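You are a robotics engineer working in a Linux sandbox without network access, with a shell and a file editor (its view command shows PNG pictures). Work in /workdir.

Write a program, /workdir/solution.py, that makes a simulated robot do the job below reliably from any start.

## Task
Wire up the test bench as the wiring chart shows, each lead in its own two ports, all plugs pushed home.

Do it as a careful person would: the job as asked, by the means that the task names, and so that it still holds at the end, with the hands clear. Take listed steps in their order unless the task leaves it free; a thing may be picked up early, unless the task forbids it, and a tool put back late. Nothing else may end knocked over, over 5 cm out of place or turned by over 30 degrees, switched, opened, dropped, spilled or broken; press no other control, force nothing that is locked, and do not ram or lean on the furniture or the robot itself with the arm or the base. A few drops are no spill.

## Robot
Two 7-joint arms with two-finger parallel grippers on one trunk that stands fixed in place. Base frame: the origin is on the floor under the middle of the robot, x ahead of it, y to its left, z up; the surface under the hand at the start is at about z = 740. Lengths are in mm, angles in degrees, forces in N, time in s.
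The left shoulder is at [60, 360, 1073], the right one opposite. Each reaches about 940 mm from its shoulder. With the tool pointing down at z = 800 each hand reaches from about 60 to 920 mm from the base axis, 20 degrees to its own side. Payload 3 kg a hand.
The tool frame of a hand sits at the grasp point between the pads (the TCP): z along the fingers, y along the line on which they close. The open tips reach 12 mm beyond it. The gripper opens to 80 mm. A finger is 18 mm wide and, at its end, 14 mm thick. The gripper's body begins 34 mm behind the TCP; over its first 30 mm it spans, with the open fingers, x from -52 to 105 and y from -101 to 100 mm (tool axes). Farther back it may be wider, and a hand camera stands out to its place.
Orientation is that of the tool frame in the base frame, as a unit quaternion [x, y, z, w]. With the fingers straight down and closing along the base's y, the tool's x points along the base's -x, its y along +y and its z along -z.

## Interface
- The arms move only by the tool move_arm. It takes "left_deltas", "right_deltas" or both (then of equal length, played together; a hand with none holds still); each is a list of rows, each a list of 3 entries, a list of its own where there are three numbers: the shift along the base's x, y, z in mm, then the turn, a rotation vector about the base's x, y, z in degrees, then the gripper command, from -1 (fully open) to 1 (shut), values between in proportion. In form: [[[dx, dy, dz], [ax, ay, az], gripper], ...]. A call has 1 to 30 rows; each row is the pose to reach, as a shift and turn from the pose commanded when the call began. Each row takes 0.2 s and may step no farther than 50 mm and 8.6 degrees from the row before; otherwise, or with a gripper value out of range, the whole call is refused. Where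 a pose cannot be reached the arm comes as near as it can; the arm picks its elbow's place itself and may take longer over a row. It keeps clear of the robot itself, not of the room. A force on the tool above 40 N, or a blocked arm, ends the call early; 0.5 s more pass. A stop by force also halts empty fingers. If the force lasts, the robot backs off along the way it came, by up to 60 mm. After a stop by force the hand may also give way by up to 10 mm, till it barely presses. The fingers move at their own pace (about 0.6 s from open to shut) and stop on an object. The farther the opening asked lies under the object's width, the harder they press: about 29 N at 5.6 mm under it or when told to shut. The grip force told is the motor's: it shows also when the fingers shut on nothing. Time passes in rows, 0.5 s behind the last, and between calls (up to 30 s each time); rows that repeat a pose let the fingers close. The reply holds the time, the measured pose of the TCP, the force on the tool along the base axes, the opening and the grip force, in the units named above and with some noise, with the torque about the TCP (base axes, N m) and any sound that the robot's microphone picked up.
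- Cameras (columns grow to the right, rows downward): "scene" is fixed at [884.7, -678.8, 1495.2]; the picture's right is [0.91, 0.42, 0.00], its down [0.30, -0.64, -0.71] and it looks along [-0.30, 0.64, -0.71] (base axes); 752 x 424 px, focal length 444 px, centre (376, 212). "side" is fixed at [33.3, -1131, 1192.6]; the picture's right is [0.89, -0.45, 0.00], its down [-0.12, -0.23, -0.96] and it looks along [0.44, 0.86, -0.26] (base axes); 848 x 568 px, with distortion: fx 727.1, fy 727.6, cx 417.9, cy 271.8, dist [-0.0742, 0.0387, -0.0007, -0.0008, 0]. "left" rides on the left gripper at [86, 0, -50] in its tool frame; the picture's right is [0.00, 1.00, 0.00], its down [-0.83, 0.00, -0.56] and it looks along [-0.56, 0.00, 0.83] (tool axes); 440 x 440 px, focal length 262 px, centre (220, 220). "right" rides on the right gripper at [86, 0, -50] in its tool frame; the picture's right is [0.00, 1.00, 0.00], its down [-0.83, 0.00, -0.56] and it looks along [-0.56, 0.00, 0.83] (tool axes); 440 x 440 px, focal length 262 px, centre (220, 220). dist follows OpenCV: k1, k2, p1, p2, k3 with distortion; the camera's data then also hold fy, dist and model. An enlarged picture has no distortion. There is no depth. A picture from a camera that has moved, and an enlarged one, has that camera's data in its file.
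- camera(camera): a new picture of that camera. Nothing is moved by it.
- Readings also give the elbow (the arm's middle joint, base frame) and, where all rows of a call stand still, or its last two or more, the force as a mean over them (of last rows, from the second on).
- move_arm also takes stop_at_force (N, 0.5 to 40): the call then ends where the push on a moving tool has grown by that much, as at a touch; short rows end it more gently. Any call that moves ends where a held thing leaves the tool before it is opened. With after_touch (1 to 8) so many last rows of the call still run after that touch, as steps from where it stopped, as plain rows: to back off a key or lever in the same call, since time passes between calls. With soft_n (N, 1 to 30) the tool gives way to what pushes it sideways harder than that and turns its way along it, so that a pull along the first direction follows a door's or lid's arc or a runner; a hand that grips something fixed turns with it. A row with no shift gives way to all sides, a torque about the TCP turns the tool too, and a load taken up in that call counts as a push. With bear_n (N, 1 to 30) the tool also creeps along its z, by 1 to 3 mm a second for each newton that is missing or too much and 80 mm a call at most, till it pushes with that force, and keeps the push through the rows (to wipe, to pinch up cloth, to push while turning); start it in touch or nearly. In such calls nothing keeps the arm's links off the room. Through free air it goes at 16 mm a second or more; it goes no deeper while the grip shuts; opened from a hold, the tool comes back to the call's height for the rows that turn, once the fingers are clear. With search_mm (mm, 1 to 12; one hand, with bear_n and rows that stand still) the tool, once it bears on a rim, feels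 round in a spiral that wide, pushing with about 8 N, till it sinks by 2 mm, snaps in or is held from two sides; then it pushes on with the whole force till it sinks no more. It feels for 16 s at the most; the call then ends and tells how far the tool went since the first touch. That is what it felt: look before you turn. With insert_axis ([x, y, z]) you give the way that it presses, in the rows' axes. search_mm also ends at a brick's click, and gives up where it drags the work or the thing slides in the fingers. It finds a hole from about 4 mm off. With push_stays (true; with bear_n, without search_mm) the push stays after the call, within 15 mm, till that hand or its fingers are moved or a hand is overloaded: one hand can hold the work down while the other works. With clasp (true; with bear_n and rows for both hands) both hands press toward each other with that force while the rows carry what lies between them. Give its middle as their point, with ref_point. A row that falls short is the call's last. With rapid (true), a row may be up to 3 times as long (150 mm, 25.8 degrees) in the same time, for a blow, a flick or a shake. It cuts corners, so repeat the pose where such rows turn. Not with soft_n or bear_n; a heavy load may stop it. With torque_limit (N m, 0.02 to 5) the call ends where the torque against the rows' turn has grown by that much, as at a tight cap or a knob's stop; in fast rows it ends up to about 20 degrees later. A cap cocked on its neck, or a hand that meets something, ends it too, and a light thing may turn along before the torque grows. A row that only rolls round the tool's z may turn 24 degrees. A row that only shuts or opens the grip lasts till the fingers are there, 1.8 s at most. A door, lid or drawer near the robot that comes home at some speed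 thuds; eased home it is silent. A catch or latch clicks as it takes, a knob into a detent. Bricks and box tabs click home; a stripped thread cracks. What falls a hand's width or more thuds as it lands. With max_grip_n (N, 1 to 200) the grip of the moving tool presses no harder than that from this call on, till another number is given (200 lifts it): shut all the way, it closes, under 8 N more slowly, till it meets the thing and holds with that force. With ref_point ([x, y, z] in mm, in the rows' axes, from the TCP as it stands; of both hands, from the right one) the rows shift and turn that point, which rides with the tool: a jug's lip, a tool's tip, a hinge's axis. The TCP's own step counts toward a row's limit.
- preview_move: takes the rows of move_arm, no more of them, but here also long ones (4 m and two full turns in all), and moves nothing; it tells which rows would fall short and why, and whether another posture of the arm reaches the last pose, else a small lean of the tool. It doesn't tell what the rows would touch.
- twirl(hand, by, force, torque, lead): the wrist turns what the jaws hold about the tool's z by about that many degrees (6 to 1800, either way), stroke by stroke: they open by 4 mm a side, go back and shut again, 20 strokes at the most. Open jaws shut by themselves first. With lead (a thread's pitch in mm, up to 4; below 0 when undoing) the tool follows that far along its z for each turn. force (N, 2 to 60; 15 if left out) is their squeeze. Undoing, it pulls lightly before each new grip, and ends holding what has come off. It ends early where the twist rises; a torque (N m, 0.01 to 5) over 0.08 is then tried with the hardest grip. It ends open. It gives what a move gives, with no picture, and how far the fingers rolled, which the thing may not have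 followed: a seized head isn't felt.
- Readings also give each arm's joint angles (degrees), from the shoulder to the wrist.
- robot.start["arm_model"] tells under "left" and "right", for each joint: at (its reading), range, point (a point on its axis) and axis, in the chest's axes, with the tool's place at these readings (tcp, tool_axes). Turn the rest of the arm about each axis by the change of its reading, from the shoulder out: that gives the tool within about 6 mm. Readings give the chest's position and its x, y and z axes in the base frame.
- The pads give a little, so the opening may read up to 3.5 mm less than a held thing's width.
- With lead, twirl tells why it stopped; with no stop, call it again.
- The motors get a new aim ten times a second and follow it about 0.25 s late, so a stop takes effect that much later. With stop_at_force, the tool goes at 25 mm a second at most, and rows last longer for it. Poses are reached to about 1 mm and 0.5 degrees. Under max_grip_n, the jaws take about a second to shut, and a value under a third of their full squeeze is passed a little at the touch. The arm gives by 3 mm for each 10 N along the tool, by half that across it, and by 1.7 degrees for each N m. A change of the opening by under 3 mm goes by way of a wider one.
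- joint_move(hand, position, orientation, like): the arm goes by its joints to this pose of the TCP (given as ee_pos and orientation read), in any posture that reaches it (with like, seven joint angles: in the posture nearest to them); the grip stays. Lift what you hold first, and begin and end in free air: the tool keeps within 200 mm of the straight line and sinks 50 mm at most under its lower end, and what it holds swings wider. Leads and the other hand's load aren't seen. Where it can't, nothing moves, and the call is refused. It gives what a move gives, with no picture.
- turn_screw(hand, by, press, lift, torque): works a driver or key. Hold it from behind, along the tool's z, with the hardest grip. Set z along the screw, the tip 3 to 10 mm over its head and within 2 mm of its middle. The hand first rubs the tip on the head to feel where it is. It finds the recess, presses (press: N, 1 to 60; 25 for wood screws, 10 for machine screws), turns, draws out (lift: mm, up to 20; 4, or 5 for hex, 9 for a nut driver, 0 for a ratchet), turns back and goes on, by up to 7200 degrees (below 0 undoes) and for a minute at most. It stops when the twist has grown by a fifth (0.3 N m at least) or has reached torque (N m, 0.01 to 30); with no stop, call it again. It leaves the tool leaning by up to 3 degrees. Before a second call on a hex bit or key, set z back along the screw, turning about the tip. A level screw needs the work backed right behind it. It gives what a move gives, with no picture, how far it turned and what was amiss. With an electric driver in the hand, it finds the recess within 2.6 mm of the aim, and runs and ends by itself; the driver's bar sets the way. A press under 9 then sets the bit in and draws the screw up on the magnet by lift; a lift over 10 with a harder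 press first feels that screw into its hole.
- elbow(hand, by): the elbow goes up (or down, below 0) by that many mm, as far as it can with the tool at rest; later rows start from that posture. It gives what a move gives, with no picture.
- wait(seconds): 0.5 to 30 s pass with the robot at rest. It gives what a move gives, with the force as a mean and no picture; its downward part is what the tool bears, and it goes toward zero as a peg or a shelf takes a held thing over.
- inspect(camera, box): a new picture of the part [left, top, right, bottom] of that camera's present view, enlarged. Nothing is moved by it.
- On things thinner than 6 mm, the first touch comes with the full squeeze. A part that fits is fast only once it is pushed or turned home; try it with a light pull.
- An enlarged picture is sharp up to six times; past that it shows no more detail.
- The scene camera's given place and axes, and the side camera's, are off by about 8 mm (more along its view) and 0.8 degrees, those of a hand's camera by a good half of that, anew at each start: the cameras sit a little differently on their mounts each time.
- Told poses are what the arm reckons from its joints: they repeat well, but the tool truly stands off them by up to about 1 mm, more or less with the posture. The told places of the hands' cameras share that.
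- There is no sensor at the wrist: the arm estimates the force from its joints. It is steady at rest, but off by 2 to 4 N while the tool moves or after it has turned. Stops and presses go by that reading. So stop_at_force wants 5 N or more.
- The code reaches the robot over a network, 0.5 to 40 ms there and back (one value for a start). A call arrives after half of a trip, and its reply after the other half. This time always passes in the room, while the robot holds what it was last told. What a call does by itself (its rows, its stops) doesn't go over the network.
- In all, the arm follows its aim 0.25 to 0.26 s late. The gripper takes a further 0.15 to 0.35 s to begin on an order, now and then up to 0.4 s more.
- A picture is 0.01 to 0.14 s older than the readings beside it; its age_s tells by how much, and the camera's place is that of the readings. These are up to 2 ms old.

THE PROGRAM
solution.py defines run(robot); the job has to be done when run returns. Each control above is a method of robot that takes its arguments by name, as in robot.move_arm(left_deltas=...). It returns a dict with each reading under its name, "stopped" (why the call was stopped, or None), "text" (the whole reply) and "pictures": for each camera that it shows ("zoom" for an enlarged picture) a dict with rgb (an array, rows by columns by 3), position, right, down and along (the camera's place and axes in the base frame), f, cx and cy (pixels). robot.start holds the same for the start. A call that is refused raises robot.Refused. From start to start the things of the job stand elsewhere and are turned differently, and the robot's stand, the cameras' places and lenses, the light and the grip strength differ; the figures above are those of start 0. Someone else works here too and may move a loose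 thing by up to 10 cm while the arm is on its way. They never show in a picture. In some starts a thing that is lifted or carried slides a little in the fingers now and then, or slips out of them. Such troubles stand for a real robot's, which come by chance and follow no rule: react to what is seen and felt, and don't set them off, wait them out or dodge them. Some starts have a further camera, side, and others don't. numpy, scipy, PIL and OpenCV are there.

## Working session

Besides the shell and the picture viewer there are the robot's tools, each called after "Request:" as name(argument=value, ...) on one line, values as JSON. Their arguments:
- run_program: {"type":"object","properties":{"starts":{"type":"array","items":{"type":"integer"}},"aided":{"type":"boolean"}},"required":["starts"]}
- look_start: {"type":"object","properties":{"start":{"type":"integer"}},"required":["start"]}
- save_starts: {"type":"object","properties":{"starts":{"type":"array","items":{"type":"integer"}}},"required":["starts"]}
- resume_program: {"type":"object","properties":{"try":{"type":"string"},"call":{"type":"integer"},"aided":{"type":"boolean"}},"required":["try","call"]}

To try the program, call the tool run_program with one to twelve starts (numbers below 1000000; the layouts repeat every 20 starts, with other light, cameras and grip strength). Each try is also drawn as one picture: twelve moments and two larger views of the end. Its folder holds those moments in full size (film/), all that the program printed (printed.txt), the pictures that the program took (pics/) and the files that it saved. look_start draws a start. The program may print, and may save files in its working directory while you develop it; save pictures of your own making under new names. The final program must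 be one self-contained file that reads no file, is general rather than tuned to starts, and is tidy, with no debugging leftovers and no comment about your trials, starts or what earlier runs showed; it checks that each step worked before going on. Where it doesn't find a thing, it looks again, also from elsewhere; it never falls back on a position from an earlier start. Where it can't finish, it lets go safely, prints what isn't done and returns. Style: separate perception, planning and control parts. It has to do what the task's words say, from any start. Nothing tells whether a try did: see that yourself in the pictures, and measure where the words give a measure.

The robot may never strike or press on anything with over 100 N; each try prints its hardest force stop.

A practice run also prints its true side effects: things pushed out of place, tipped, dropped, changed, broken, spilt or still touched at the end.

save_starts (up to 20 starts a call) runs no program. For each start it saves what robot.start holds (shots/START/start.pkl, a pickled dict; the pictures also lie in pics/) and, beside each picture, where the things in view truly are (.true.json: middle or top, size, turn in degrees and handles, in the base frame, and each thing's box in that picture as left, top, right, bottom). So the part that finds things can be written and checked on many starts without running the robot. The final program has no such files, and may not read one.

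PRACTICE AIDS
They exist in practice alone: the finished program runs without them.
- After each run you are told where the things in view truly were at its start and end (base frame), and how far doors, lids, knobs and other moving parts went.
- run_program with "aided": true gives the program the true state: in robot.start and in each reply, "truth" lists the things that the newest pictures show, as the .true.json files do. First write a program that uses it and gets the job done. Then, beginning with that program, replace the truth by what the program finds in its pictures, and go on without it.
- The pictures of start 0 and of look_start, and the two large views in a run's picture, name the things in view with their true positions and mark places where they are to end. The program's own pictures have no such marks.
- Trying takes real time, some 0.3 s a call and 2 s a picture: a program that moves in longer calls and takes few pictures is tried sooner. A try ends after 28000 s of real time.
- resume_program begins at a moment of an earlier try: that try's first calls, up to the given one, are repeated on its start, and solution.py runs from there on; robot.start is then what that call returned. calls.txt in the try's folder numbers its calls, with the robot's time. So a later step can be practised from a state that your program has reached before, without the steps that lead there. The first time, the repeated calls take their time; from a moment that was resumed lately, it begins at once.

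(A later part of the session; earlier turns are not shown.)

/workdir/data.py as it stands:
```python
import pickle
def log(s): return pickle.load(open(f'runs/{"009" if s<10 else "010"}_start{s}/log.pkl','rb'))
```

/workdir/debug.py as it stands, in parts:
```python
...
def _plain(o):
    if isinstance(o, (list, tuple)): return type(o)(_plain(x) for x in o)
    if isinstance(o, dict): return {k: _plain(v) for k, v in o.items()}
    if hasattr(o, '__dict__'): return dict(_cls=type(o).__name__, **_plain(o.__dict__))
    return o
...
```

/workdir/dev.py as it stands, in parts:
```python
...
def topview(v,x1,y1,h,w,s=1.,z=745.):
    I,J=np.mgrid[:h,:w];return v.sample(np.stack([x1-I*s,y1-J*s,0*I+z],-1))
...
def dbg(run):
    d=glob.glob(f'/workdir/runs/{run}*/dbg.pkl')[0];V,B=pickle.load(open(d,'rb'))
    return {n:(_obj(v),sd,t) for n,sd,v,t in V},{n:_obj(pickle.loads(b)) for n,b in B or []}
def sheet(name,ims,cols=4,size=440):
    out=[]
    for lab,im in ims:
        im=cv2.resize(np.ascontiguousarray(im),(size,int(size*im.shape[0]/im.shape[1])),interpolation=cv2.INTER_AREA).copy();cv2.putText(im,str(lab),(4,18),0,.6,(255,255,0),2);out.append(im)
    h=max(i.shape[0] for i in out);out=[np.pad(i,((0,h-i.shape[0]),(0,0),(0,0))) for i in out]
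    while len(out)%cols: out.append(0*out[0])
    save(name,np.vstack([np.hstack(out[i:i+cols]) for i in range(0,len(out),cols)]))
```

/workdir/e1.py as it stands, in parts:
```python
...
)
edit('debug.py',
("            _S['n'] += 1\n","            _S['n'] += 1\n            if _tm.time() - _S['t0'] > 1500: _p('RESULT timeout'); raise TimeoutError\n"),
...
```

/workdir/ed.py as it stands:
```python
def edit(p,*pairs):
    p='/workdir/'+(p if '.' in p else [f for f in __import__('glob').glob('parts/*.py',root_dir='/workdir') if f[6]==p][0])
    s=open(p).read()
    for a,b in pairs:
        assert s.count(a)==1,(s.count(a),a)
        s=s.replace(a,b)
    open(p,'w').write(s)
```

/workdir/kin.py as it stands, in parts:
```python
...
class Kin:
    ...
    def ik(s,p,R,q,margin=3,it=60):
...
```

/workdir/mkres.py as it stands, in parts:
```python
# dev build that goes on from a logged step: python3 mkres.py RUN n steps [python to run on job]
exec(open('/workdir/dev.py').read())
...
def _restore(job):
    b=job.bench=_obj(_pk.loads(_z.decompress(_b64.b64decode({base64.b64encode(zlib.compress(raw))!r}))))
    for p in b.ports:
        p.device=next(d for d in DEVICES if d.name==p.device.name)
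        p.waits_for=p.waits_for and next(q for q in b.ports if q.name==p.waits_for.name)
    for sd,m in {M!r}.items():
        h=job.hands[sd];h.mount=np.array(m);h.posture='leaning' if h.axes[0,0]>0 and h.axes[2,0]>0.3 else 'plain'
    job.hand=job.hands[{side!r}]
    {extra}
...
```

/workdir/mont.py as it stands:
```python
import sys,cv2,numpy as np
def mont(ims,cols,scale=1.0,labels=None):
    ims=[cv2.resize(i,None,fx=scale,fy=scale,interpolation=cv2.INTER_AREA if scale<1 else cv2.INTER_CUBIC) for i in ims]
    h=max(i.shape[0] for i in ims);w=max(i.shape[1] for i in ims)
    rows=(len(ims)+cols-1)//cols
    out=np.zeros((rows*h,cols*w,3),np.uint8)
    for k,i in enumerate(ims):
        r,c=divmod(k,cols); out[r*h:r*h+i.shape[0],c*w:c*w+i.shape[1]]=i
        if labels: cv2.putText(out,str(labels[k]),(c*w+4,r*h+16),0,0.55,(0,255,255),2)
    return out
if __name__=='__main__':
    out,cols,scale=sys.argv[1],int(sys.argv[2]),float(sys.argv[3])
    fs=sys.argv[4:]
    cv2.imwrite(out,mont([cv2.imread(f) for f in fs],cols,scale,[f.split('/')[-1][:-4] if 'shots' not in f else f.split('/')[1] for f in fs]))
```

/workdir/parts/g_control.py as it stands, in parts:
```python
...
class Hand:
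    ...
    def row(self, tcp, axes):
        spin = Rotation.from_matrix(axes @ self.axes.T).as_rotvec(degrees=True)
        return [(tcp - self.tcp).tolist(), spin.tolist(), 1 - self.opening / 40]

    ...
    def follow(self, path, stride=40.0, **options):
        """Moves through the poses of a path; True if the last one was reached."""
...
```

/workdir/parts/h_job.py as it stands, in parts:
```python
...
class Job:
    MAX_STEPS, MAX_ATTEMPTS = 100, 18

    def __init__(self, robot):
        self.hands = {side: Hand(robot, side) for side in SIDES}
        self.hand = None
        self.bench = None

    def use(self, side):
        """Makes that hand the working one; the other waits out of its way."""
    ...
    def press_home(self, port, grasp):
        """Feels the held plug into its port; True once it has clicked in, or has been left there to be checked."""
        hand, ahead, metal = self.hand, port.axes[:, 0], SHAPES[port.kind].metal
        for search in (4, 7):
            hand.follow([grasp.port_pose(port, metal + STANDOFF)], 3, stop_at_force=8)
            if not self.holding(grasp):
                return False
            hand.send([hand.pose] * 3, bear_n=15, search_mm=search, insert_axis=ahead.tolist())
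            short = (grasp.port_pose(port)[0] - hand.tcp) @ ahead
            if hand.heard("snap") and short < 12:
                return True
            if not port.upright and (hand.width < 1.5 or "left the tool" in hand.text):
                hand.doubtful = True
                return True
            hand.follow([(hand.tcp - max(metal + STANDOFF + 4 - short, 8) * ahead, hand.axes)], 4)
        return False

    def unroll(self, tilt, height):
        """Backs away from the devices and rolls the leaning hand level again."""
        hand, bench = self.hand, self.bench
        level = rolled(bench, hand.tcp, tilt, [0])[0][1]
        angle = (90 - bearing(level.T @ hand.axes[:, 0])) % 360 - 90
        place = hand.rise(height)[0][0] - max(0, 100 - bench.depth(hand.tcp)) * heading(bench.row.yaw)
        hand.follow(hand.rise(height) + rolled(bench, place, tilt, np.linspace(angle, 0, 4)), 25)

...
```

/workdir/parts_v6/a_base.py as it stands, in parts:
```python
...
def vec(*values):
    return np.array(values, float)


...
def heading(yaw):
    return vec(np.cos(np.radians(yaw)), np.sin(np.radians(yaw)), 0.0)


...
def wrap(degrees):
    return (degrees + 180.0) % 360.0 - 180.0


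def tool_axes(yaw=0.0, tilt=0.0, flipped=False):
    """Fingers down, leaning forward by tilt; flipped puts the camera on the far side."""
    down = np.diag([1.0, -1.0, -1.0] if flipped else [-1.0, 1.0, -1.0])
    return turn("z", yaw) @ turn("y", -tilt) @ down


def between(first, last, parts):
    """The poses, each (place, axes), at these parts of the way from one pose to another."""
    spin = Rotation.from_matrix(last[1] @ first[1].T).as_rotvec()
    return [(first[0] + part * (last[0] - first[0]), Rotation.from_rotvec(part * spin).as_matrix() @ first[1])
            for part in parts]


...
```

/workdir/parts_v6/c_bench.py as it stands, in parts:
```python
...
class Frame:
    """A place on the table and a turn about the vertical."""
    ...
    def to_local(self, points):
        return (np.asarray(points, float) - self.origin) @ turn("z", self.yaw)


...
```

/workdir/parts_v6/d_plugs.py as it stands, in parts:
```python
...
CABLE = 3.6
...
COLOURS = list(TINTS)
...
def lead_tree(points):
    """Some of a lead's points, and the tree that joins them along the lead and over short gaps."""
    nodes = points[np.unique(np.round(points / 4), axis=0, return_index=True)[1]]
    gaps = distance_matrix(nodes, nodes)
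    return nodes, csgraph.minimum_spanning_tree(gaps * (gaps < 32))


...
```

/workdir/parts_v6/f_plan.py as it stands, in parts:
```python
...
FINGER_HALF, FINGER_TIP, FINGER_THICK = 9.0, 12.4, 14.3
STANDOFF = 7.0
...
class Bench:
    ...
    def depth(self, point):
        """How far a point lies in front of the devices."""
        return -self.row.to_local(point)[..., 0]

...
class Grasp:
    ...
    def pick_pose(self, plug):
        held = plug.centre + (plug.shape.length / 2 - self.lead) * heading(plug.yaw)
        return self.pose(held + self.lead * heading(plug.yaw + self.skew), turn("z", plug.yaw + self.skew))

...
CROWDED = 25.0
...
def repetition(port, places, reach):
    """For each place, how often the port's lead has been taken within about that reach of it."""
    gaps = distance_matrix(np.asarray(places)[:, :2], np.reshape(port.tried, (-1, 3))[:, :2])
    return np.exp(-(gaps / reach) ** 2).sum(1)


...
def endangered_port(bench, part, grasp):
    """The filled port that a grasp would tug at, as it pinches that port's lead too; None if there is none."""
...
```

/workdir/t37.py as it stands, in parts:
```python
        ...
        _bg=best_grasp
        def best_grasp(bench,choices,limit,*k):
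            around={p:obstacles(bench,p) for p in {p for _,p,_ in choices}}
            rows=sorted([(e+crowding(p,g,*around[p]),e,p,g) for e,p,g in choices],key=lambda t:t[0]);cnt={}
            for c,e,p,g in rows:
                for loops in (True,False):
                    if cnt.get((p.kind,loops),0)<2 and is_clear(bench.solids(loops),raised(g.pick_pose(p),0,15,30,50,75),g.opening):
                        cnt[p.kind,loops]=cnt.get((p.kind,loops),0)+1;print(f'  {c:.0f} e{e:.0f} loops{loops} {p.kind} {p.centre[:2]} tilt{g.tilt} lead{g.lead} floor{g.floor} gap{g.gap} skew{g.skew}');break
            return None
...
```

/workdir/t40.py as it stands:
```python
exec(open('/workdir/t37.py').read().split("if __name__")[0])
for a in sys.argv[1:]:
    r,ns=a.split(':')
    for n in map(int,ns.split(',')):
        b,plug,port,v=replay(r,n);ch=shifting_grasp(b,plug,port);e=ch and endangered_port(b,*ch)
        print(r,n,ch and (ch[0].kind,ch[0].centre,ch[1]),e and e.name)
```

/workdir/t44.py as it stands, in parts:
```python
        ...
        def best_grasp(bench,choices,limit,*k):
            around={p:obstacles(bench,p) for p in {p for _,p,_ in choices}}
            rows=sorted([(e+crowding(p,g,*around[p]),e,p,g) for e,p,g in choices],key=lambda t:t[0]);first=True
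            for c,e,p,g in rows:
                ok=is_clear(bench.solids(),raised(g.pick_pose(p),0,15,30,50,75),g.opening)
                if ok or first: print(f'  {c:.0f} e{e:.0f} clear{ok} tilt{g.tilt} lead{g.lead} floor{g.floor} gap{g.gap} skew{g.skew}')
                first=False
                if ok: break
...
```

```bash
cd /workdir && cat ed.py && python3 - <<'E'
from ed import edit
edit('h',
("""            hand.follow([(hand.tcp - max(metal + STANDOFF + 4 - short, 8) * ahead, hand.axes)], 4)
        return False
""","""            hand.follow([(hand.tcp - max(metal + STANDOFF + 4 - short, 8) * ahead, hand.axes)], 4)
            if port.upright:
                self.free_trapped_lead()
        return False

    def free_trapped_lead(self):
        \"\"\"Backs away and comes in low again, so that a lead which the hand has pressed down springs up over it.\"\"\"
        hand = self.hand
        hand.follow([(hand.tcp - 50 * heading(self.bench.row.yaw), hand.axes), hand.pose], 8)
"""),
("MAX_STEPS, MAX_ATTEMPTS = 100, 18","MAX_STEPS, MAX_ATTEMPTS = 130, 28"))
s=open('debug.py').read()
s=s.replace("""    if hasattr(o, '__dict__'): return dict(_cls=type(o).__name__, **_plain(o.__dict__))""","""    if hasattr(o, '__dict__'): return dict(_cls=type(o).__name__, **_plain({k: (v and v.name if k == 'waits_for' else v) for k, v in o.__dict__.items()}))""")
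open('debug.py','w').write(s)
s=open('mkres.py').read()
s=s.replace("q.name==p.waits_for.name","q.name==getattr(p.waits_for,'name',p.waits_for)")
open('mkres.py','w').write(s)
E
sed -i 's/def best_grasp(bench,choices,limit,\*k):/def best_grasp(bench,choices,limit,*k,**kk):/' t37.py; cat kin.py | head -50
```

```text
def edit(p,*pairs):
    p='/workdir/'+(p if '.' in p else [f for f in __import__('glob').glob('parts/*.py',root_dir='/workdir') if f[6]==p][0])
    s=open(p).read()
    for a,b in pairs:
        assert s.count(a)==1,(s.count(a),a)
        s=s.replace(a,b)
    open(p,'w').write(s)
import numpy as np,pickle
from scipy.spatial.transform import Rotation as Rot
from helpers import Rdown
class Kin:
    def __init__(s,m,chest):
        s.at=np.array(m['at']);s.rng=np.array(m['range']);s.pt=np.array(m['point'])+chest;s.ax=np.array(m['axis']);s.ax/=np.linalg.norm(s.ax,axis=1)[:,None]
        s.tcp=np.array(m['tcp'])+chest;s.R0=np.array(m['tool_axes']).T
    def fk(s,q):
        R=np.eye(3);t=np.zeros(3);P=[];A=[]
        Rs=Rot.from_rotvec(s.ax*np.radians(q-s.at)[:,None]).as_matrix()
        for i in range(7):
            P.append(R@s.pt[i]+t);A.append(R@s.ax[i])
            t=t+R@(s.pt[i]-Rs[i]@s.pt[i]);R=R@Rs[i]
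        return R@s.tcp+t,R@s.R0,np.array(P),np.array(A)
    def ik(s,p,R,q,margin=3,it=60):
        q=np.array(q,float)
        for _ in range(it):
            x,Rx,P,A=s.fk(q);e=np.r_[(p-x)/300,Rot.from_matrix(R@Rx.T).as_rotvec()]
            if np.abs(e).max()<1e-3: return q
            J=np.vstack([np.cross(A,x-P).T/300,A.T]);free=np.ones(7)
            for _ in range(2):
                Jf=J*free;dq=np.degrees(Jf.T@np.linalg.solve(Jf@Jf.T+1e-3*np.eye(6),e))
                free*=~(((q<=s.rng[:,0]+margin)&(dq<0))|((q>=s.rng[:,1]-margin)&(dq>0)))
            q=np.clip(q+dq*min(1,20/max(np.abs(dq).max(),1e-9)),s.rng[:,0]+margin,s.rng[:,1]-margin)
        return None
if __name__=='__main__':
    st=pickle.load(open('shots/0/start.pkl','rb'))
    K=Kin(st['arm_model']['left'],np.array(st['chest position']))
    print(K.fk(np.array([97.0, 74.8, -61.5, 104.0, 82.7, 14.1, -2.2]))[:3])
    rg=np.random.default_rng(0)
    for nm,p,R in (('sup near',[590,300,781],Rdown(0,35,True)),('sup pick near',[470,300,756],Rdown(0,35,True)),('met pick',[590,50,757],Rdown(0,45,True)),('met pick near',[470,50,757],Rdown(0,45,True)),('met near',[612,-40,790],Rdown(0,45)),('met far',[765,-100,790],Rdown(0,45))):
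        S=[K.ik(np.array(p),R,rg.uniform(*K.rng.T)*[.6,.6,.6,1,1,1,1]) for _ in range(150)];S=[q for q in S if q is not None and q[1]>-20]
        print(nm,len(S))
        S.sort(key=lambda q:q[4])
        for q in S[::max(1,len(S)//9)]: print('   ',q.round(),K.fk(q)[2][3].round(),K.fk(q)[2][4].round())
```

```bash
cd /workdir && cat > t47.py <<'E'
exec(open('/workdir/dev.py').read())
from kin import Kin
st=pickle.load(open('shots/0/start.pkl','rb'));K=Kin(st['arm_model']['left'],np.array(st['chest position']))
for xy in ((490,-60),(510,90),(560,0),(620,-60),(600,150),(500,250),(600,300),(650,400)):
    out=[]
    for yaw in (-130,-110,-90,-70,-50,50,70,90,110):
        q=np.array((-19,22,20,125,-145,13,-42.));a=(vec(540,230,1010),tool_axes(0,42,True));ok=True
        way=[a,(vec(xy[0]-48,xy[1],855),tool_axes(0,42,True)),(vec(*xy,830),tool_axes(yaw,45,True)),(vec(*xy,756),tool_axes(yaw,45,True)),(vec(*xy,776),tool_axes(yaw,45,True)),(vec(620,40,865),tool_axes(0,45,True))]
        for f,l in zip(way,way[1:]):
            for p,R in between(f,l,np.linspace(.1,1,10)):
                q=K.ik(p,R,q)
                if q is None: ok=False;break
            if not ok: break
        out.append(f'{yaw}:{"ok" if ok else "--"}')
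    print(xy,*out)
E
python3 t47.py
```

```text
(490, -60) -130:-- -110:-- -90:ok -70:ok -50:ok 50:ok 70:ok 90:ok 110:ok
(510, 90) -130:-- -110:-- -90:ok -70:ok -50:ok 50:ok 70:ok 90:ok 110:ok
(560, 0) -130:-- -110:-- -90:-- -70:ok -50:ok 50:ok 70:ok 90:ok 110:ok
(620, -60) -130:-- -110:-- -90:-- -70:ok -50:ok 50:ok 70:ok 90:-- 110:--
(600, 150) -130:-- -110:-- -90:-- -70:ok -50:ok 50:ok 70:ok 90:ok 110:ok
(500, 250) -130:-- -110:-- -90:-- -70:ok -50:ok 50:ok 70:ok 90:ok 110:ok
(600, 300) -130:-- -110:-- -90:-- -70:-- -50:ok 50:ok 70:ok 90:ok 110:ok
(650, 400) -130:-- -110:-- -90:-- -70:-- -50:ok 50:ok 70:ok 90:ok 110:ok
```

```bash
cd /workdir && python3 - <<'E'
from ed import edit
edit('f',
("""def plugging_grasp(bench, plug, port, limit=CROWDED):
    \"\"\"The best grasp that takes a plug straight to its port, or None.\"\"\"
    askew = wrap(plug.yaw - bench.row.yaw)
""","""def plugging_grasp(bench, plug, port, limit=CROWDED):
    \"\"\"The best grasp that takes a plug straight to its port, or None; less choosy after each shift that didn't help.\"\"\"
    askew = wrap(plug.yaw - bench.row.yaw)
    easy, most = (125, 125) if port.posture == "plain" else (50, 70)
"""),
("""        if abs(askew) - skew < (125 if port.posture == "plain" else 50) and (floor < CABLE or hold.tilt <= 10):
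            effort = 0.1 * (hold.tilt - holds[0].tilt) + 0.4 * skew + more + 6 - gap + 3 * (floor - 1)
""","""        if abs(askew) - skew < most and (floor < CABLE or hold.tilt <= 10):
            effort = (0.1 * (hold.tilt - holds[0].tilt) + 0.4 * skew + more + 6 - gap + 3 * (floor - 1)
                      + 1.5 * max(0, abs(askew) - skew - easy))
"""),
("""    best = best_grasp(bench, choices, limit)
""","""    best = best_grasp(bench, choices, limit + 10 * max(0, len(port.tried) - 1))
"""),
("""    choices = [(effort + 45 * repetition(port, [grasp.pick_pose(part)[0]], 16)[0], part, grasp)
               for effort, part, grasp in choices]
""","""    choices = [(effort + 45 * repetition(port, [grasp.pick_pose(part)[0]], 16)[0]
                + 40 * bool(endangered_port(bench, part, grasp)), part, grasp) for effort, part, grasp in choices]
"""),
("""    for port in bench.ports:
        along, across, _ = np.abs(frame.to_local(bench.leads[port.colour])).T
        pinched = ((along < FINGER_HALF) & (across < grasp.opening / 2 + 1)).sum() > 12
        if port.filled and not port.upright and port.colour != part.colour and pinched and grasp.floor < CABLE:
            ports.append((np.linalg.norm(port.place - frame.origin), port))
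    distance, port = min(ports, key=lambda pair: pair[0], default=(0, None))
    return port if distance < 175 else None
""","""    for port in sorted(bench.ports, key=lambda port: np.linalg.norm(port.place - frame.origin)):
        if np.linalg.norm(port.place - frame.origin) > 175 or grasp.floor > CABLE:
            break
        if port.filled and not port.upright and port.colour != part.colour:
            along, across, _ = np.abs(frame.to_local(bench.leads[port.colour])).T
            if ((along < FINGER_HALF) & (across < grasp.opening / 2 + 1)).sum() > 12:
                return port
    return None
"""),
("""    frame = Frame(grasp.pick_pose(part)[0], part.yaw + grasp.skew)
    ports = []
""","""    frame = Frame(grasp.pick_pose(part)[0], part.yaw + grasp.skew)
"""))
E
time python3 t40.py 021_start136:74,450,467,482 ; python3 t31.py 021_start136:74 021_start136:326 021_start136:450 021_start136:467 021_start127:375 021_start127:389 021_start123:274 021_start123:311
```

```text
021_start136 74 ('banana', array([668.31, 200.09, 745.5 ]), Grasp(kind='banana', posture='plain', tilt=20, lead=28, floor=1.0, gap=6, skew=45, flatten=False)) None
021_start136 450 ('cable', array([570.11, 123.32, 741.8 ]), Grasp(kind='cable', posture='plain', tilt=0, lead=9.0, floor=0.3, gap=7, skew=0.0, flatten=False)) None
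021_start136 467 ('cable', array([502.61, 208.58, 741.8 ]), Grasp(kind='cable', posture='plain', tilt=0, lead=9.0, floor=0.3, gap=7, skew=0.0, flatten=False)) None
021_start136 482 ('cable', array([592.38, 258.97, 741.8 ]), Grasp(kind='cable', posture='plain', tilt=0, lead=9.0, floor=0.3, gap=7, skew=180.0, flatten=False)) None
real	0m4.549s
user	0m4.737s
sys	0m1.146s
```

View /workdir/v/a.png

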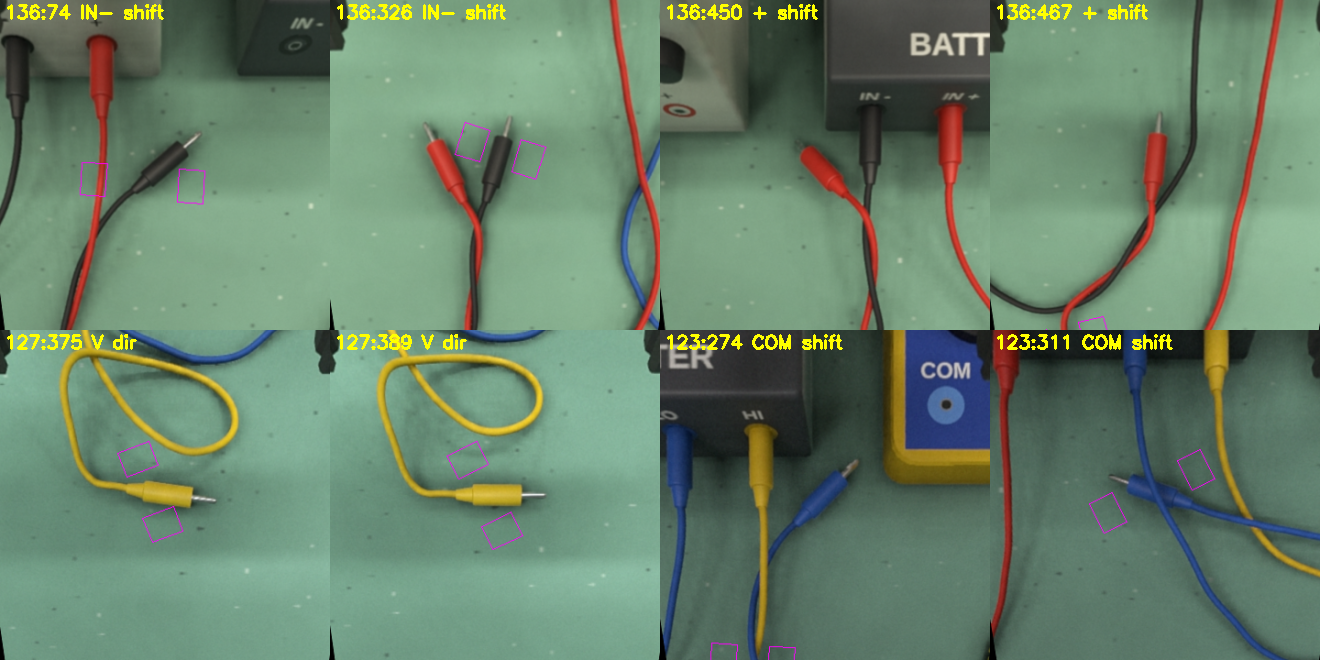

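```bash
cd /workdir && sed -n 52,126p parts/d_plugs.py; sed -n '/^def overlap/,$p' parts/d_plugs.py
```

```text
class TopMap:
    """A picture laid flat on a level, with how much of each lead's colour every cell has."""

    def __init__(self, view, low, high, step, level, hidden=()):
        self.view, self.low, self.step, self.level = view, vec(*low[:2]), step, level
        x, y = np.meshgrid(np.arange(low[0], high[0], step), np.arange(low[1], high[1], step), indexing="ij")
        self.points = np.stack([x, y, 0 * x + level], -1)
        area = open_area(view)
        for solid in hidden:
            fill_hull(area, view.project(solid), 0)
        self.valid = view.sample(self.points, area) > 0.99
        self.rgb = view.sample(self.points)
        ratio = np.log((self.rgb + 8.0) / (self._background() + 8.0))
        weights = vec(1.0, 1.0, 0.55)
        seen = np.stack([ratio[..., 0] - ratio[..., 1], ratio[..., 2] - ratio[..., 1], ratio[..., 1]], -1) * weights
        tints = np.array(list(TINTS.values())) * weights
        amount = np.clip(seen @ tints.T / (tints ** 2).sum(1), 0, 1.45)
        misfit = amount ** 2 * (tints ** 2).sum(1) - 2 * amount * (seen @ tints.T)
        best = misfit.argmin(-1)
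        self.share = {}
        for k, colour in enumerate(COLOURS):
            shadow = 0.4 if colour == "black" else 0.15
            share = np.clip((amount[..., k] - shadow) / (0.9 - shadow), 0, 1)
            if colour == "black" and step >= 1:
                share = np.maximum(share, 0.5 * (ndimage.white_tophat(amount[..., k], 7) > 0.32))
            self.share[colour] = (share * (best == k) * self.valid).astype(np.float32)
        self._drop_seams()

    def _drop_seams(self):
        """Long straight dark strips are gaps between tables, not leads."""
        strip = np.ones((int(70 / self.step) | 1, int(6 / self.step) | 1), np.uint8)
        dark = (self.share["black"] > 0.7).astype(np.uint8)
        seams = cv2.morphologyEx(dark, cv2.MORPH_OPEN, strip, borderValue=0)
        self.restrict(cv2.dilate(seams, np.ones((int(30 / self.step) | 1, int(6 / self.step) | 1), np.uint8)) == 0)

    def _background(self):
        stride = max(1, int(round(2.0 / self.step)))
        nearest = ndimage.distance_transform_edt(~self.valid[::stride, ::stride], return_indices=True)[1]
        small = self.rgb[::stride, ::stride][tuple(nearest)]
        if self.valid.any():
            small[~self.valid[::stride, ::stride]] = np.median(self.rgb[self.valid], axis=0)
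        small = cv2.GaussianBlur(cv2.medianBlur(np.ascontiguousarray(small), 31), (0, 0), 2)
        return cv2.resize(small, self.rgb.shape[1::-1], interpolation=cv2.INTER_LINEAR).astype(np.float32)

    def cell(self, points):
        """(column, row) where the camera sees these points on the map."""
        ray = np.asarray(points, float) - self.view.eye
        flat = self.view.eye[:2] + ray[..., :2] * (self.level - self.view.eye[2]) / ray[..., 2:]
        return ((flat - self.low) / self.step)[..., ::-1]

    def restrict(self, inside):
        self.valid &= inside
        for share in self.share.values():
            share *= inside

    def shows(self, points, margin):
        """Whether the map shows each of these places and the margin round it."""
        seen = ndimage.minimum_filter(self.valid, int(2 * margin / self.step) + 1, mode="constant")
        return ndimage.map_coordinates(seen, ((points[:, :2] - self.low) / self.step).T, order=0)

    def lead_points(self):
        """For each colour, the square mm that show its lead."""
        stride = int(round(1.0 / self.step))
        points = {}
        for colour in COLOURS:
            labels = ndimage.label(self.share[colour][::stride, ::stride] > 0.45)[0]
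            points[colour] = self.points[::stride, ::stride][(labels > 0) & (np.bincount(labels.ravel())[labels] > 25)]
        return points

    def others(self, colour):
        return sum(share for name, share in self.share.items() if name != colour)


@functools.lru_cache(None)
def plug_filter(kind, yaw):
def overlap(plug, other):
    along, across, _ = Frame(other.centre, other.yaw).to_local(plug.centre)
    return abs(along) < 24 and abs(across) < 9


def merge_plugs(plugs, kinds):
    """At most one plug for each of kinds, taken in their order."""
    left, kept = list(kinds), []
    for plug in plugs:
        if plug.kind in left:
            left.remove(plug.kind)
            kept.append(plug)
    return kept


def lead_tree(points):
    """Some of a lead's points, and the tree that joins them along the lead and over short gaps."""
    nodes = points[np.unique(np.round(points / 4), axis=0, return_index=True)[1]]
    gaps = distance_matrix(nodes, nodes)
    return nodes, csgraph.minimum_spanning_tree(gaps * (gaps < 32))


def lead_end(points, known):
    """The last stretch of a lead's points that is farthest along it from a known place, or None."""
    if len(points) < 60:
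        return None
    points, tree = lead_tree(points)
    parts = csgraph.connected_components(tree, directed=False)[1]

    def farthest(start):
        along = csgraph.dijkstra(tree, directed=False, indices=start)
        end = np.where(np.isfinite(along), along, -1).argmax()
        return end, np.abs(csgraph.dijkstra(tree, directed=False, indices=end) - 30).argmin()
    main = np.flatnonzero(parts == np.bincount(parts).argmax())
    start = farthest(main[0])[0] if known is None else main[np.linalg.norm(points[main] - known, axis=1).argmin()]
    end, before = farthest(start)
    return points[end], bearing(points[end] - points[before])


def cable_stretches(points, plug):
    """The plain stretches of a lead's cable behind a plug, each pointing the way to it."""
    if len(points) < 60:
        return []
    nodes, tree = lead_tree(points)
    straight = np.linalg.norm(nodes - plug.centre, axis=1)
    along = csgraph.dijkstra(tree, directed=False, indices=straight.argmin())
    near = nodes[(straight > 28) & (straight < 135) & (along < 1.6 * straight + 15)]
    tail, stretches = plug.outline()[-1], []
    for point in near[np.unique(np.round(near / 6), axis=0, return_index=True)[1]]:
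        around = points[np.linalg.norm(points - point, axis=1) < 10, :2]
        spread, axes = np.linalg.eigh(np.cov(around.T) if len(around) > 30 else np.eye(2))
        middle = np.r_[around.mean(0), TABLE + CABLE / 2]
        yaw = bearing(axes[:, 1] * np.sign(axes[:, 1] @ (tail - middle)[:2]))
        if spread[0] < 3.2 and spread[1] > 20 and abs(wrap(yaw - bearing(tail - middle))) < 50:
            stretches.append(Plug(plug.colour, "cable", middle, yaw))
    return stretches


def seating(view, solids, port):
    """How far a port's plug stands out from home, or None if no such plug shows there."""
    if port.upright:
        angles = np.linspace(0, 360, 12, endpoint=False)
        hole, ring = (view.sample(port.place + radius * np.array([[heading(angle) for angle in angles]])).max(-1)
                      for radius in (1.0, 7.0))
        return 0.0 if np.median(hole) > 0.4 * np.median(ring) else None
    home = port.place - SHAPES[port.kind].length / 2 * port.axes[:, 0]
    top = TopMap(view, home[:2] - 80, home[:2] + 80, 0.5, home[2], solids)
    fits = [fit_outline(top, Plug(port.colour, port.kind, home - out * port.axes[:, 0], bearing(port.axes[:, 0])),
                        8, (-3, 0, 3), 0.35) for out in (0, 13, 26)]
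    plug = max(fits, key=lambda fit: fit.area)
    out, aside, _ = (home - plug.centre) @ port.axes
    return out if plug.score > 0.4 and abs(aside) < 5 else None
```

```bash
cd /workdir && cat > t48.py <<'E'
# first bench of one run per layout: lead points
exec(open('/workdir/dev.py').read())
import os
L={}
for d in sorted(glob.glob('runs/0[12]*_start*')):
    if os.path.exists(d+'/dbg.pkl') and int(d[5:8]) in (15,16,17,21): L.setdefault(int(d.split('start')[1])%20,[]).append(d[5:])
out={}
for l in sorted(L):
    for r in L[l]:
        V,B=dbg(r);n=min(B);b=B[n];out[r]=(l,b,[V[k][0] for k in sorted(V) if k<=n][-4:])
pickle.dump({r:(l,b,v) for r,(l,b,v) in out.items()},open('first.pkl','wb'));print({l:len(v) for l,v in sorted(L.items())})
E
python3 t48.py; cat > t49.py <<'E'
exec(open('/workdir/dev.py').read())
F=pickle.load(open('first.pkl','rb'));ims={}
for r,(l,b,vs) in F.items():
    o=b.row.origin;parts=[]
    for v,(hi,lo) in zip((vs[3],vs[2],vs[1],vs[0]),((400,105),(105,-100),(-100,-280),(-280,-520))):
        parts.append(topview(v,o[0],o[1]+hi,290,hi-lo))
    ims[l]=np.hstack(parts)
for k in (0,1): sheet('ab'[k],[(l,ims[l]) for l in sorted(ims)[10*k:10*k+10]],2,920)
E
python3 t49.py
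```

```text
{0: 2, 1: 2, 2: 2, 3: 3, 4: 2, 5: 3, 6: 2, 7: 3, 8: 3, 9: 2, 10: 2, 11: 2, 12: 2, 13: 3, 14: 2, 15: 2, 16: 4, 17: 3, 18: 2, 19: 2}
```

View /workdir/v/a.png

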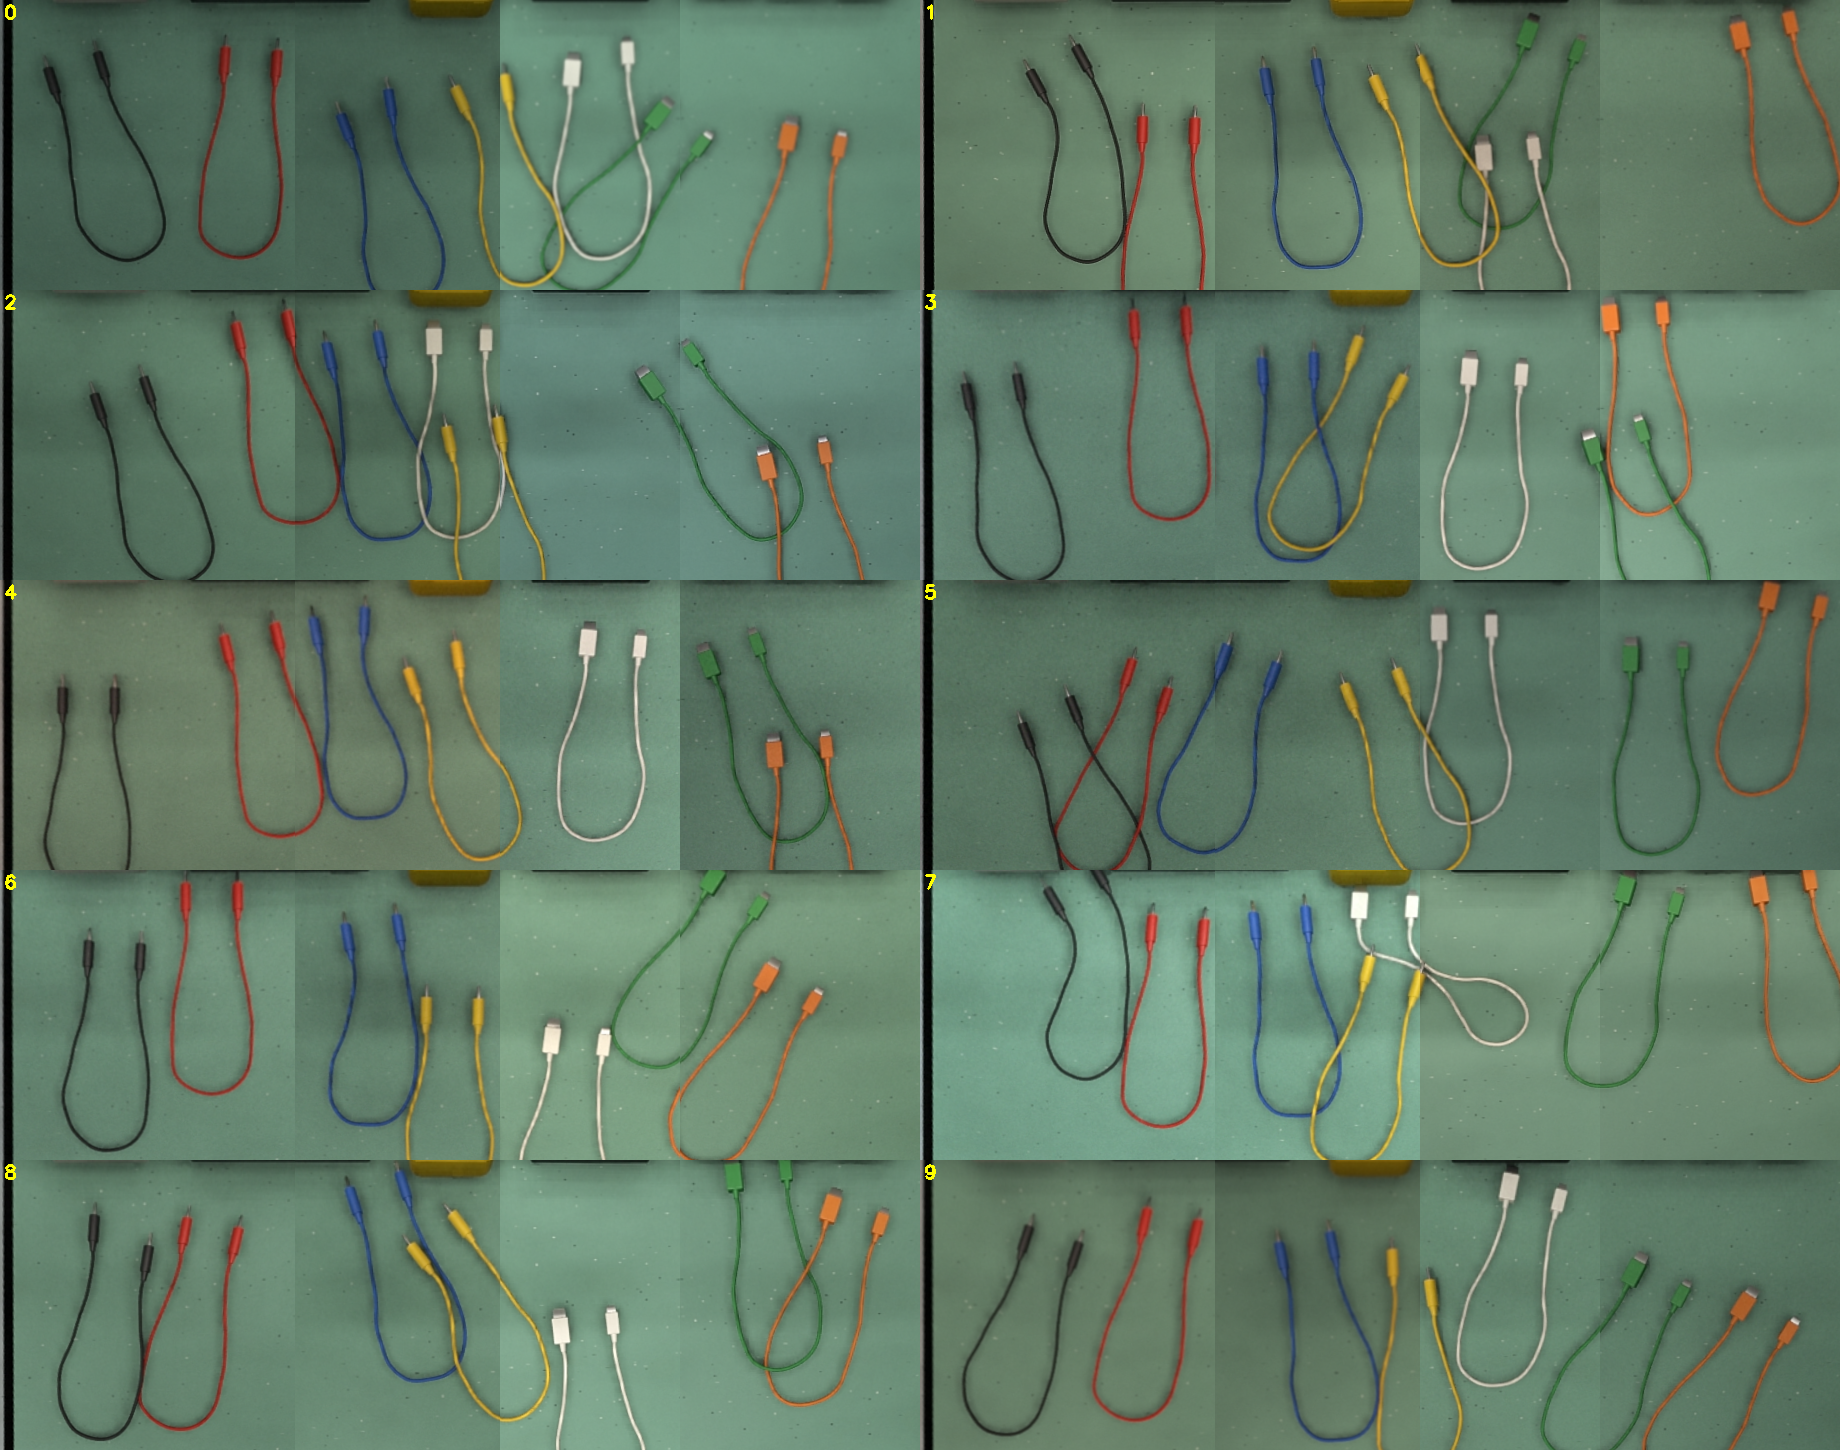

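View /workdir/v/b.png

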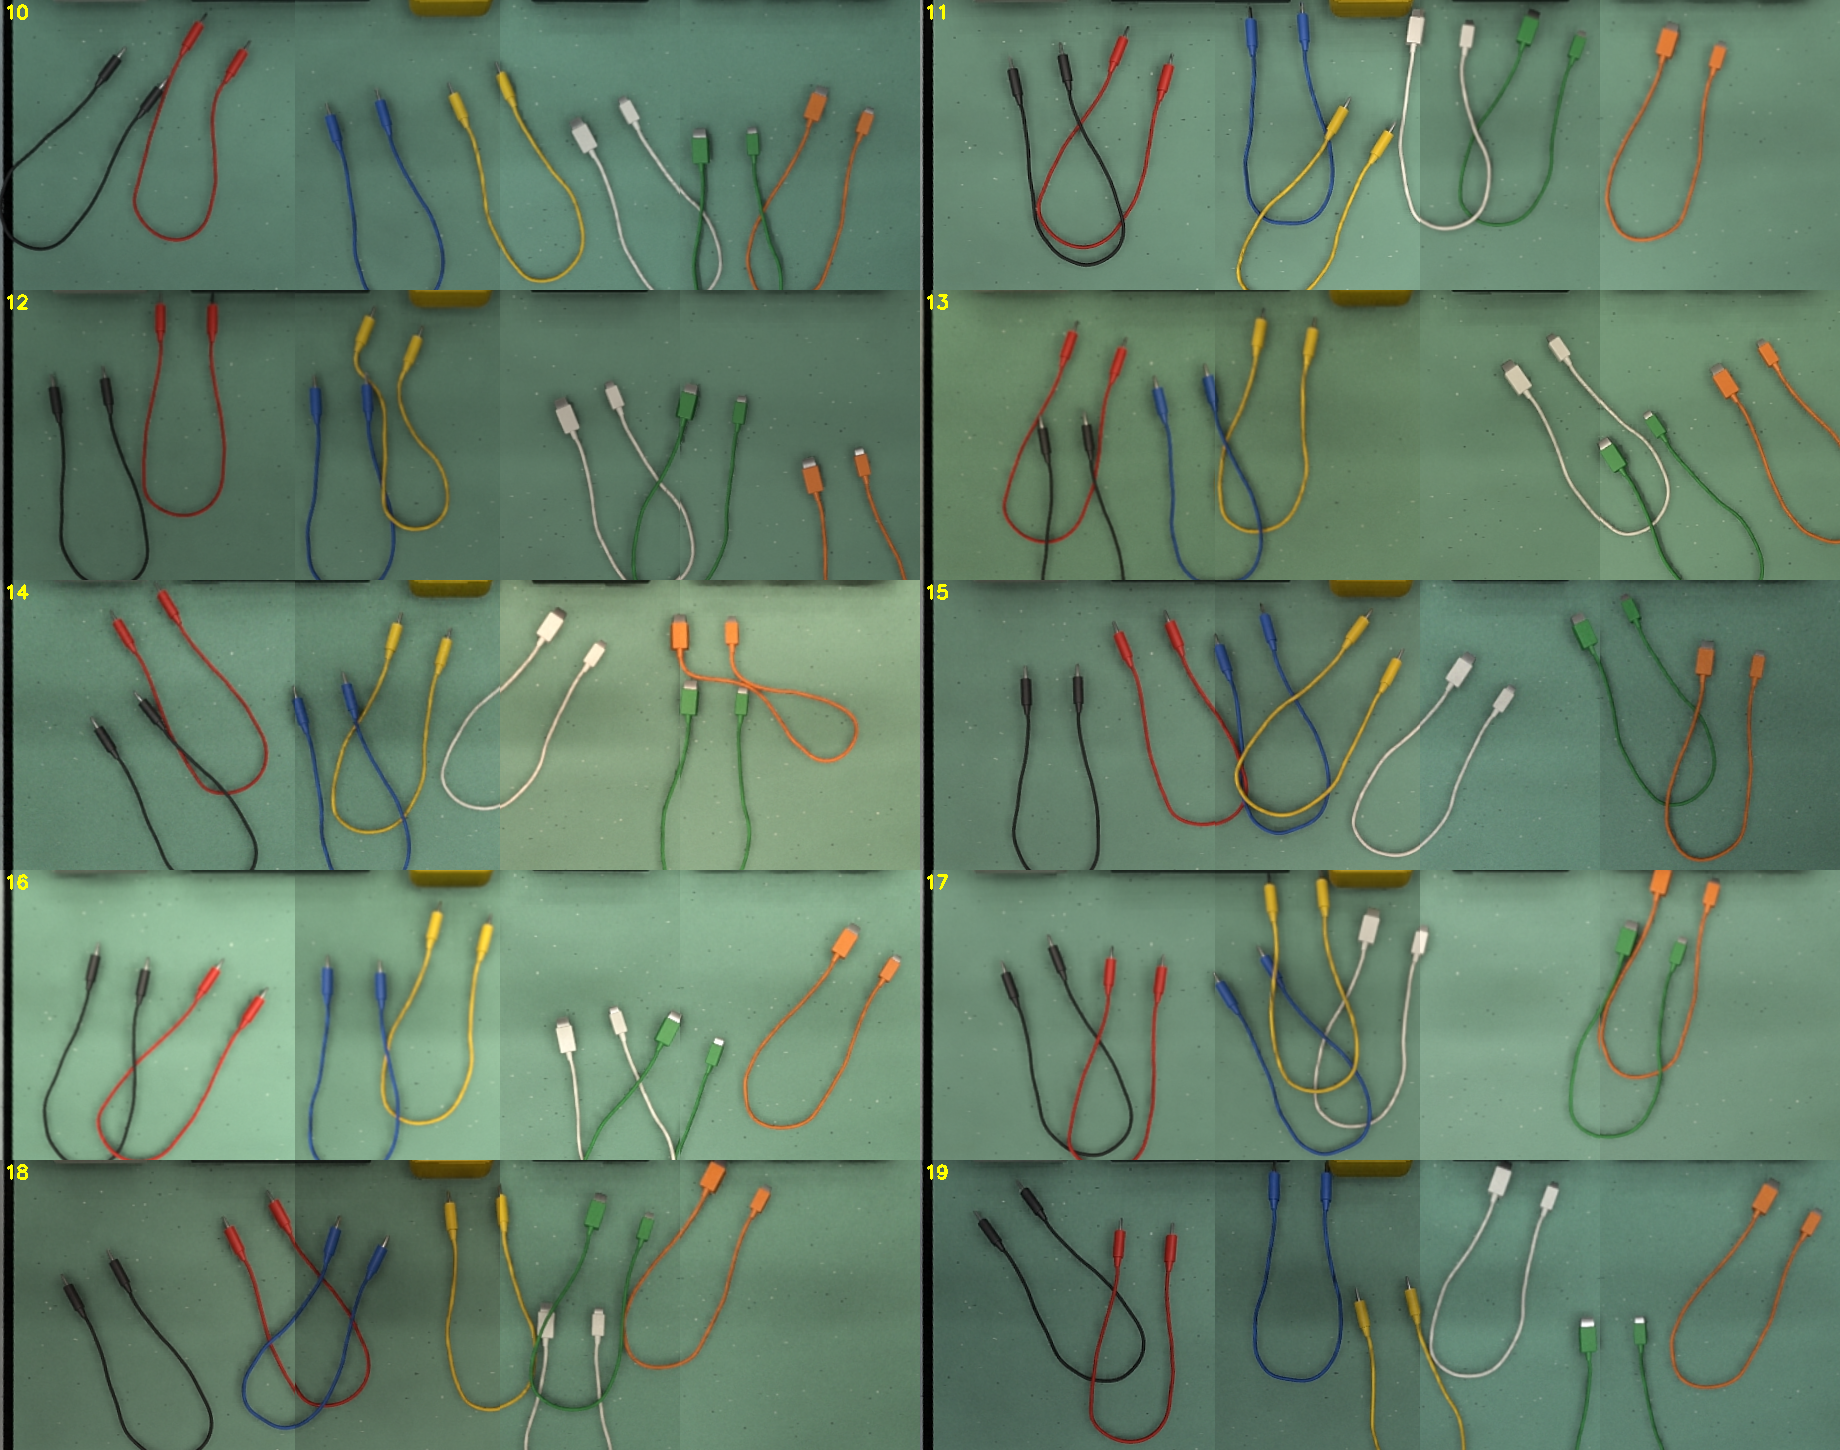

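```bash
cd /workdir && cat > t50.py <<'E'
exec(open('/workdir/dev.py').read())
def underpasses(lower, upper):
    if min(len(lower), len(upper)) < 60:
        return np.zeros((0, 3))
    pairs = cKDTree(lower).query_pairs(1.5, output_type="ndarray")
    parts = csgraph.connected_components(csgraph.csr_matrix((np.ones(len(pairs)), pairs.T), (len(lower),) * 2) if 0 else __import__('scipy.sparse').sparse.coo_matrix((np.ones(len(pairs)), tuple(pairs.T)), (len(lower),) * 2), directed=False)[1]
    return parts
def under2(lower, upper):
    if min(len(lower), len(upper)) < 60:
        return np.zeros((0, 3))
    nodes, tree = lead_tree(lower)
    first, last = tree.nonzero()
    middles = (nodes[first] + nodes[last]) / 2
    return middles[(cKDTree(lower).query(middles)[0] > 1.2) & (cKDTree(upper).query(middles)[0] < 1.0)]
if __name__=='__main__':
  F=pickle.load(open('first.pkl','rb'))
  for r,(l,b,vs) in F.items():
    s=''
    for a,c in itertools.combinations(COLOURS,2):
        u,o=under2(b.leads[a],b.leads[c]),under2(b.leads[c],b.leads[a])
        ev=sorted([(int(b.depth(p)),c[:3]) for p in u]+[(int(b.depth(p)),a[:3]) for p in o])
        if ev: s+=f' {a[:3]}/{c[:3]}:'+','.join(f'{n[0] if n[:2]!="bl" else n[2]}{d}' for d,n in ev)+('!' if len(u) and len(o) else '')
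    print(l,r[:3],s)
E
python3 t50.py
```

```text
0 016  bla/yel:y273 bla/gre:g273 yel/gre:y215,y277 whi/gre:g144
0 021  bla/gre:g274 yel/gre:y216,y277 whi/gre:g144
1 015  yel/whi:y181,y256 yel/gre:y152 whi/gre:w192
1 017  yel/whi:y182,y257 yel/gre:y150,y227 whi/gre:w193,w225
2 016  bla/whi:w136 blu/whi:w163,w229 gre/ora:o243
2 021  blu/whi:w159,w227 gre/ora:o243
3 015  blu/yel:u137,y252!
3 017  blu/yel:u134,y251! gre/ora:g213
3 021  blu/yel:u135,y250! gre/ora:g214
4 016  gre/ora:o258
4 017  gre/ora:o261
5 015  bla/red:a174,r248,a263! yel/whi:y154,y242
5 017  bla/red:r251,a262! yel/whi:y155,y243
5 021  bla/red:r249,a262! yel/whi:y155,y242
6 016 
6 017 
7 015  blu/yel:y182,y246
7 017  bla/whi:a102 blu/yel:y244
7 021  blu/yel:y178,y243
8 015  bla/red:a223 blu/yel:y203 gre/ora:o110,g207!
8 016  bla/red:a222 blu/yel:y206 gre/ora:o111,g207!
8 021  bla/red:a224 blu/yel:y203 gre/ora:o111,g207!
9 015 
9 017  yel/ora:o235
10 016  whi/gre:g212 gre/ora:g209
10 017  whi/gre:g213 gre/ora:g209
11 016  bla/red:a220 blu/yel:y138,y216 whi/gre:w129,w217
11 021  bla/red:a220 blu/yel:y141,y216 whi/gre:w131,w217
12 016  blu/yel:u96 whi/gre:g193
12 021  blu/yel:u96 whi/gre:g192
13 015  bla/red:a191 blu/yel:u149,u238
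13 016  bla/red:a191 blu/yel:u151 whi/gre:g233
13 021  bla/red:a191 blu/yel:u149,u239 whi/gre:g235
14 015  bla/red:a165,a213 blu/yel:u140,u233
14 017  bla/red:a164 blu/yel:u138,u236
15 016  blu/yel:y119,y210 gre/ora:o136,o224
15 021  blu/yel:y210 gre/ora:o136,o224
16 015  bla/red:r284 blu/yel:u175,u245 whi/gre:g213
16 016  bla/red:a194,r284! blu/yel:u173,u246 whi/gre:g212
16 017  bla/red:a194,r281! blu/yel:u173,u246 whi/gre:g211
16 021  bla/red:a196,r283! blu/yel:u176,u245 whi/gre:g212
17 015  bla/red:r168,r279 blu/yel:y114,y198 blu/whi:u166,u255 yel/whi:y129,y221 gre/ora:g201
17 016  bla/red:r168,r280 blu/yel:y115,y199 blu/whi:u167,u253 yel/whi:y128,y222 gre/ora:g200
17 021  bla/red:r169,r279 blu/yel:y114,y199 blu/whi:u166,u254 yel/whi:y221 gre/ora:g200
18 015  red/blu:u120,u162,u182,u245 yel/gre:g209 whi/gre:g235,g242
18 017  bla/whi:w239 red/blu:u163,u245 yel/gre:g209 whi/gre:g154,g236,g243
19 015  bla/red:r132,r218
19 017  bla/red:r131,r219 bla/whi:w8
```

```bash
cd /workdir && cat > t51.py <<'E'
exec(open('/workdir/dev.py').read())
F=pickle.load(open('first.pkl','rb'));ims=[]
for r,(l,b,vs) in F.items():
    if l not in (5,11,16): continue
    A,R=b.leads['black'],b.leads['red'];d=cKDTree(R).query(A)[0];c=A[d<2.5];c=c[b.depth(c)<b.depth(c).min()+15].mean(0)
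    im=np.full((50,50,3),160,np.uint8)
    for P,col in ((A,(0,0,0)),(R,(255,0,0))):
        ij=np.round(c[:2]+25-P[:,:2]).astype(int);ij=ij[((ij>=0)&(ij<50)).all(1)];im[ij[:,0],ij[:,1]]=col
    ims.append((f'{l} {r[:3]}',np.vstack([cv2.resize(im,(200,200),interpolation=0),topview(vs[3],c[0]+25,c[1]+25,200,200,.25)])))
sheet('a',ims,9,200)
E
python3 t51.py
```

```text
(no output)
```

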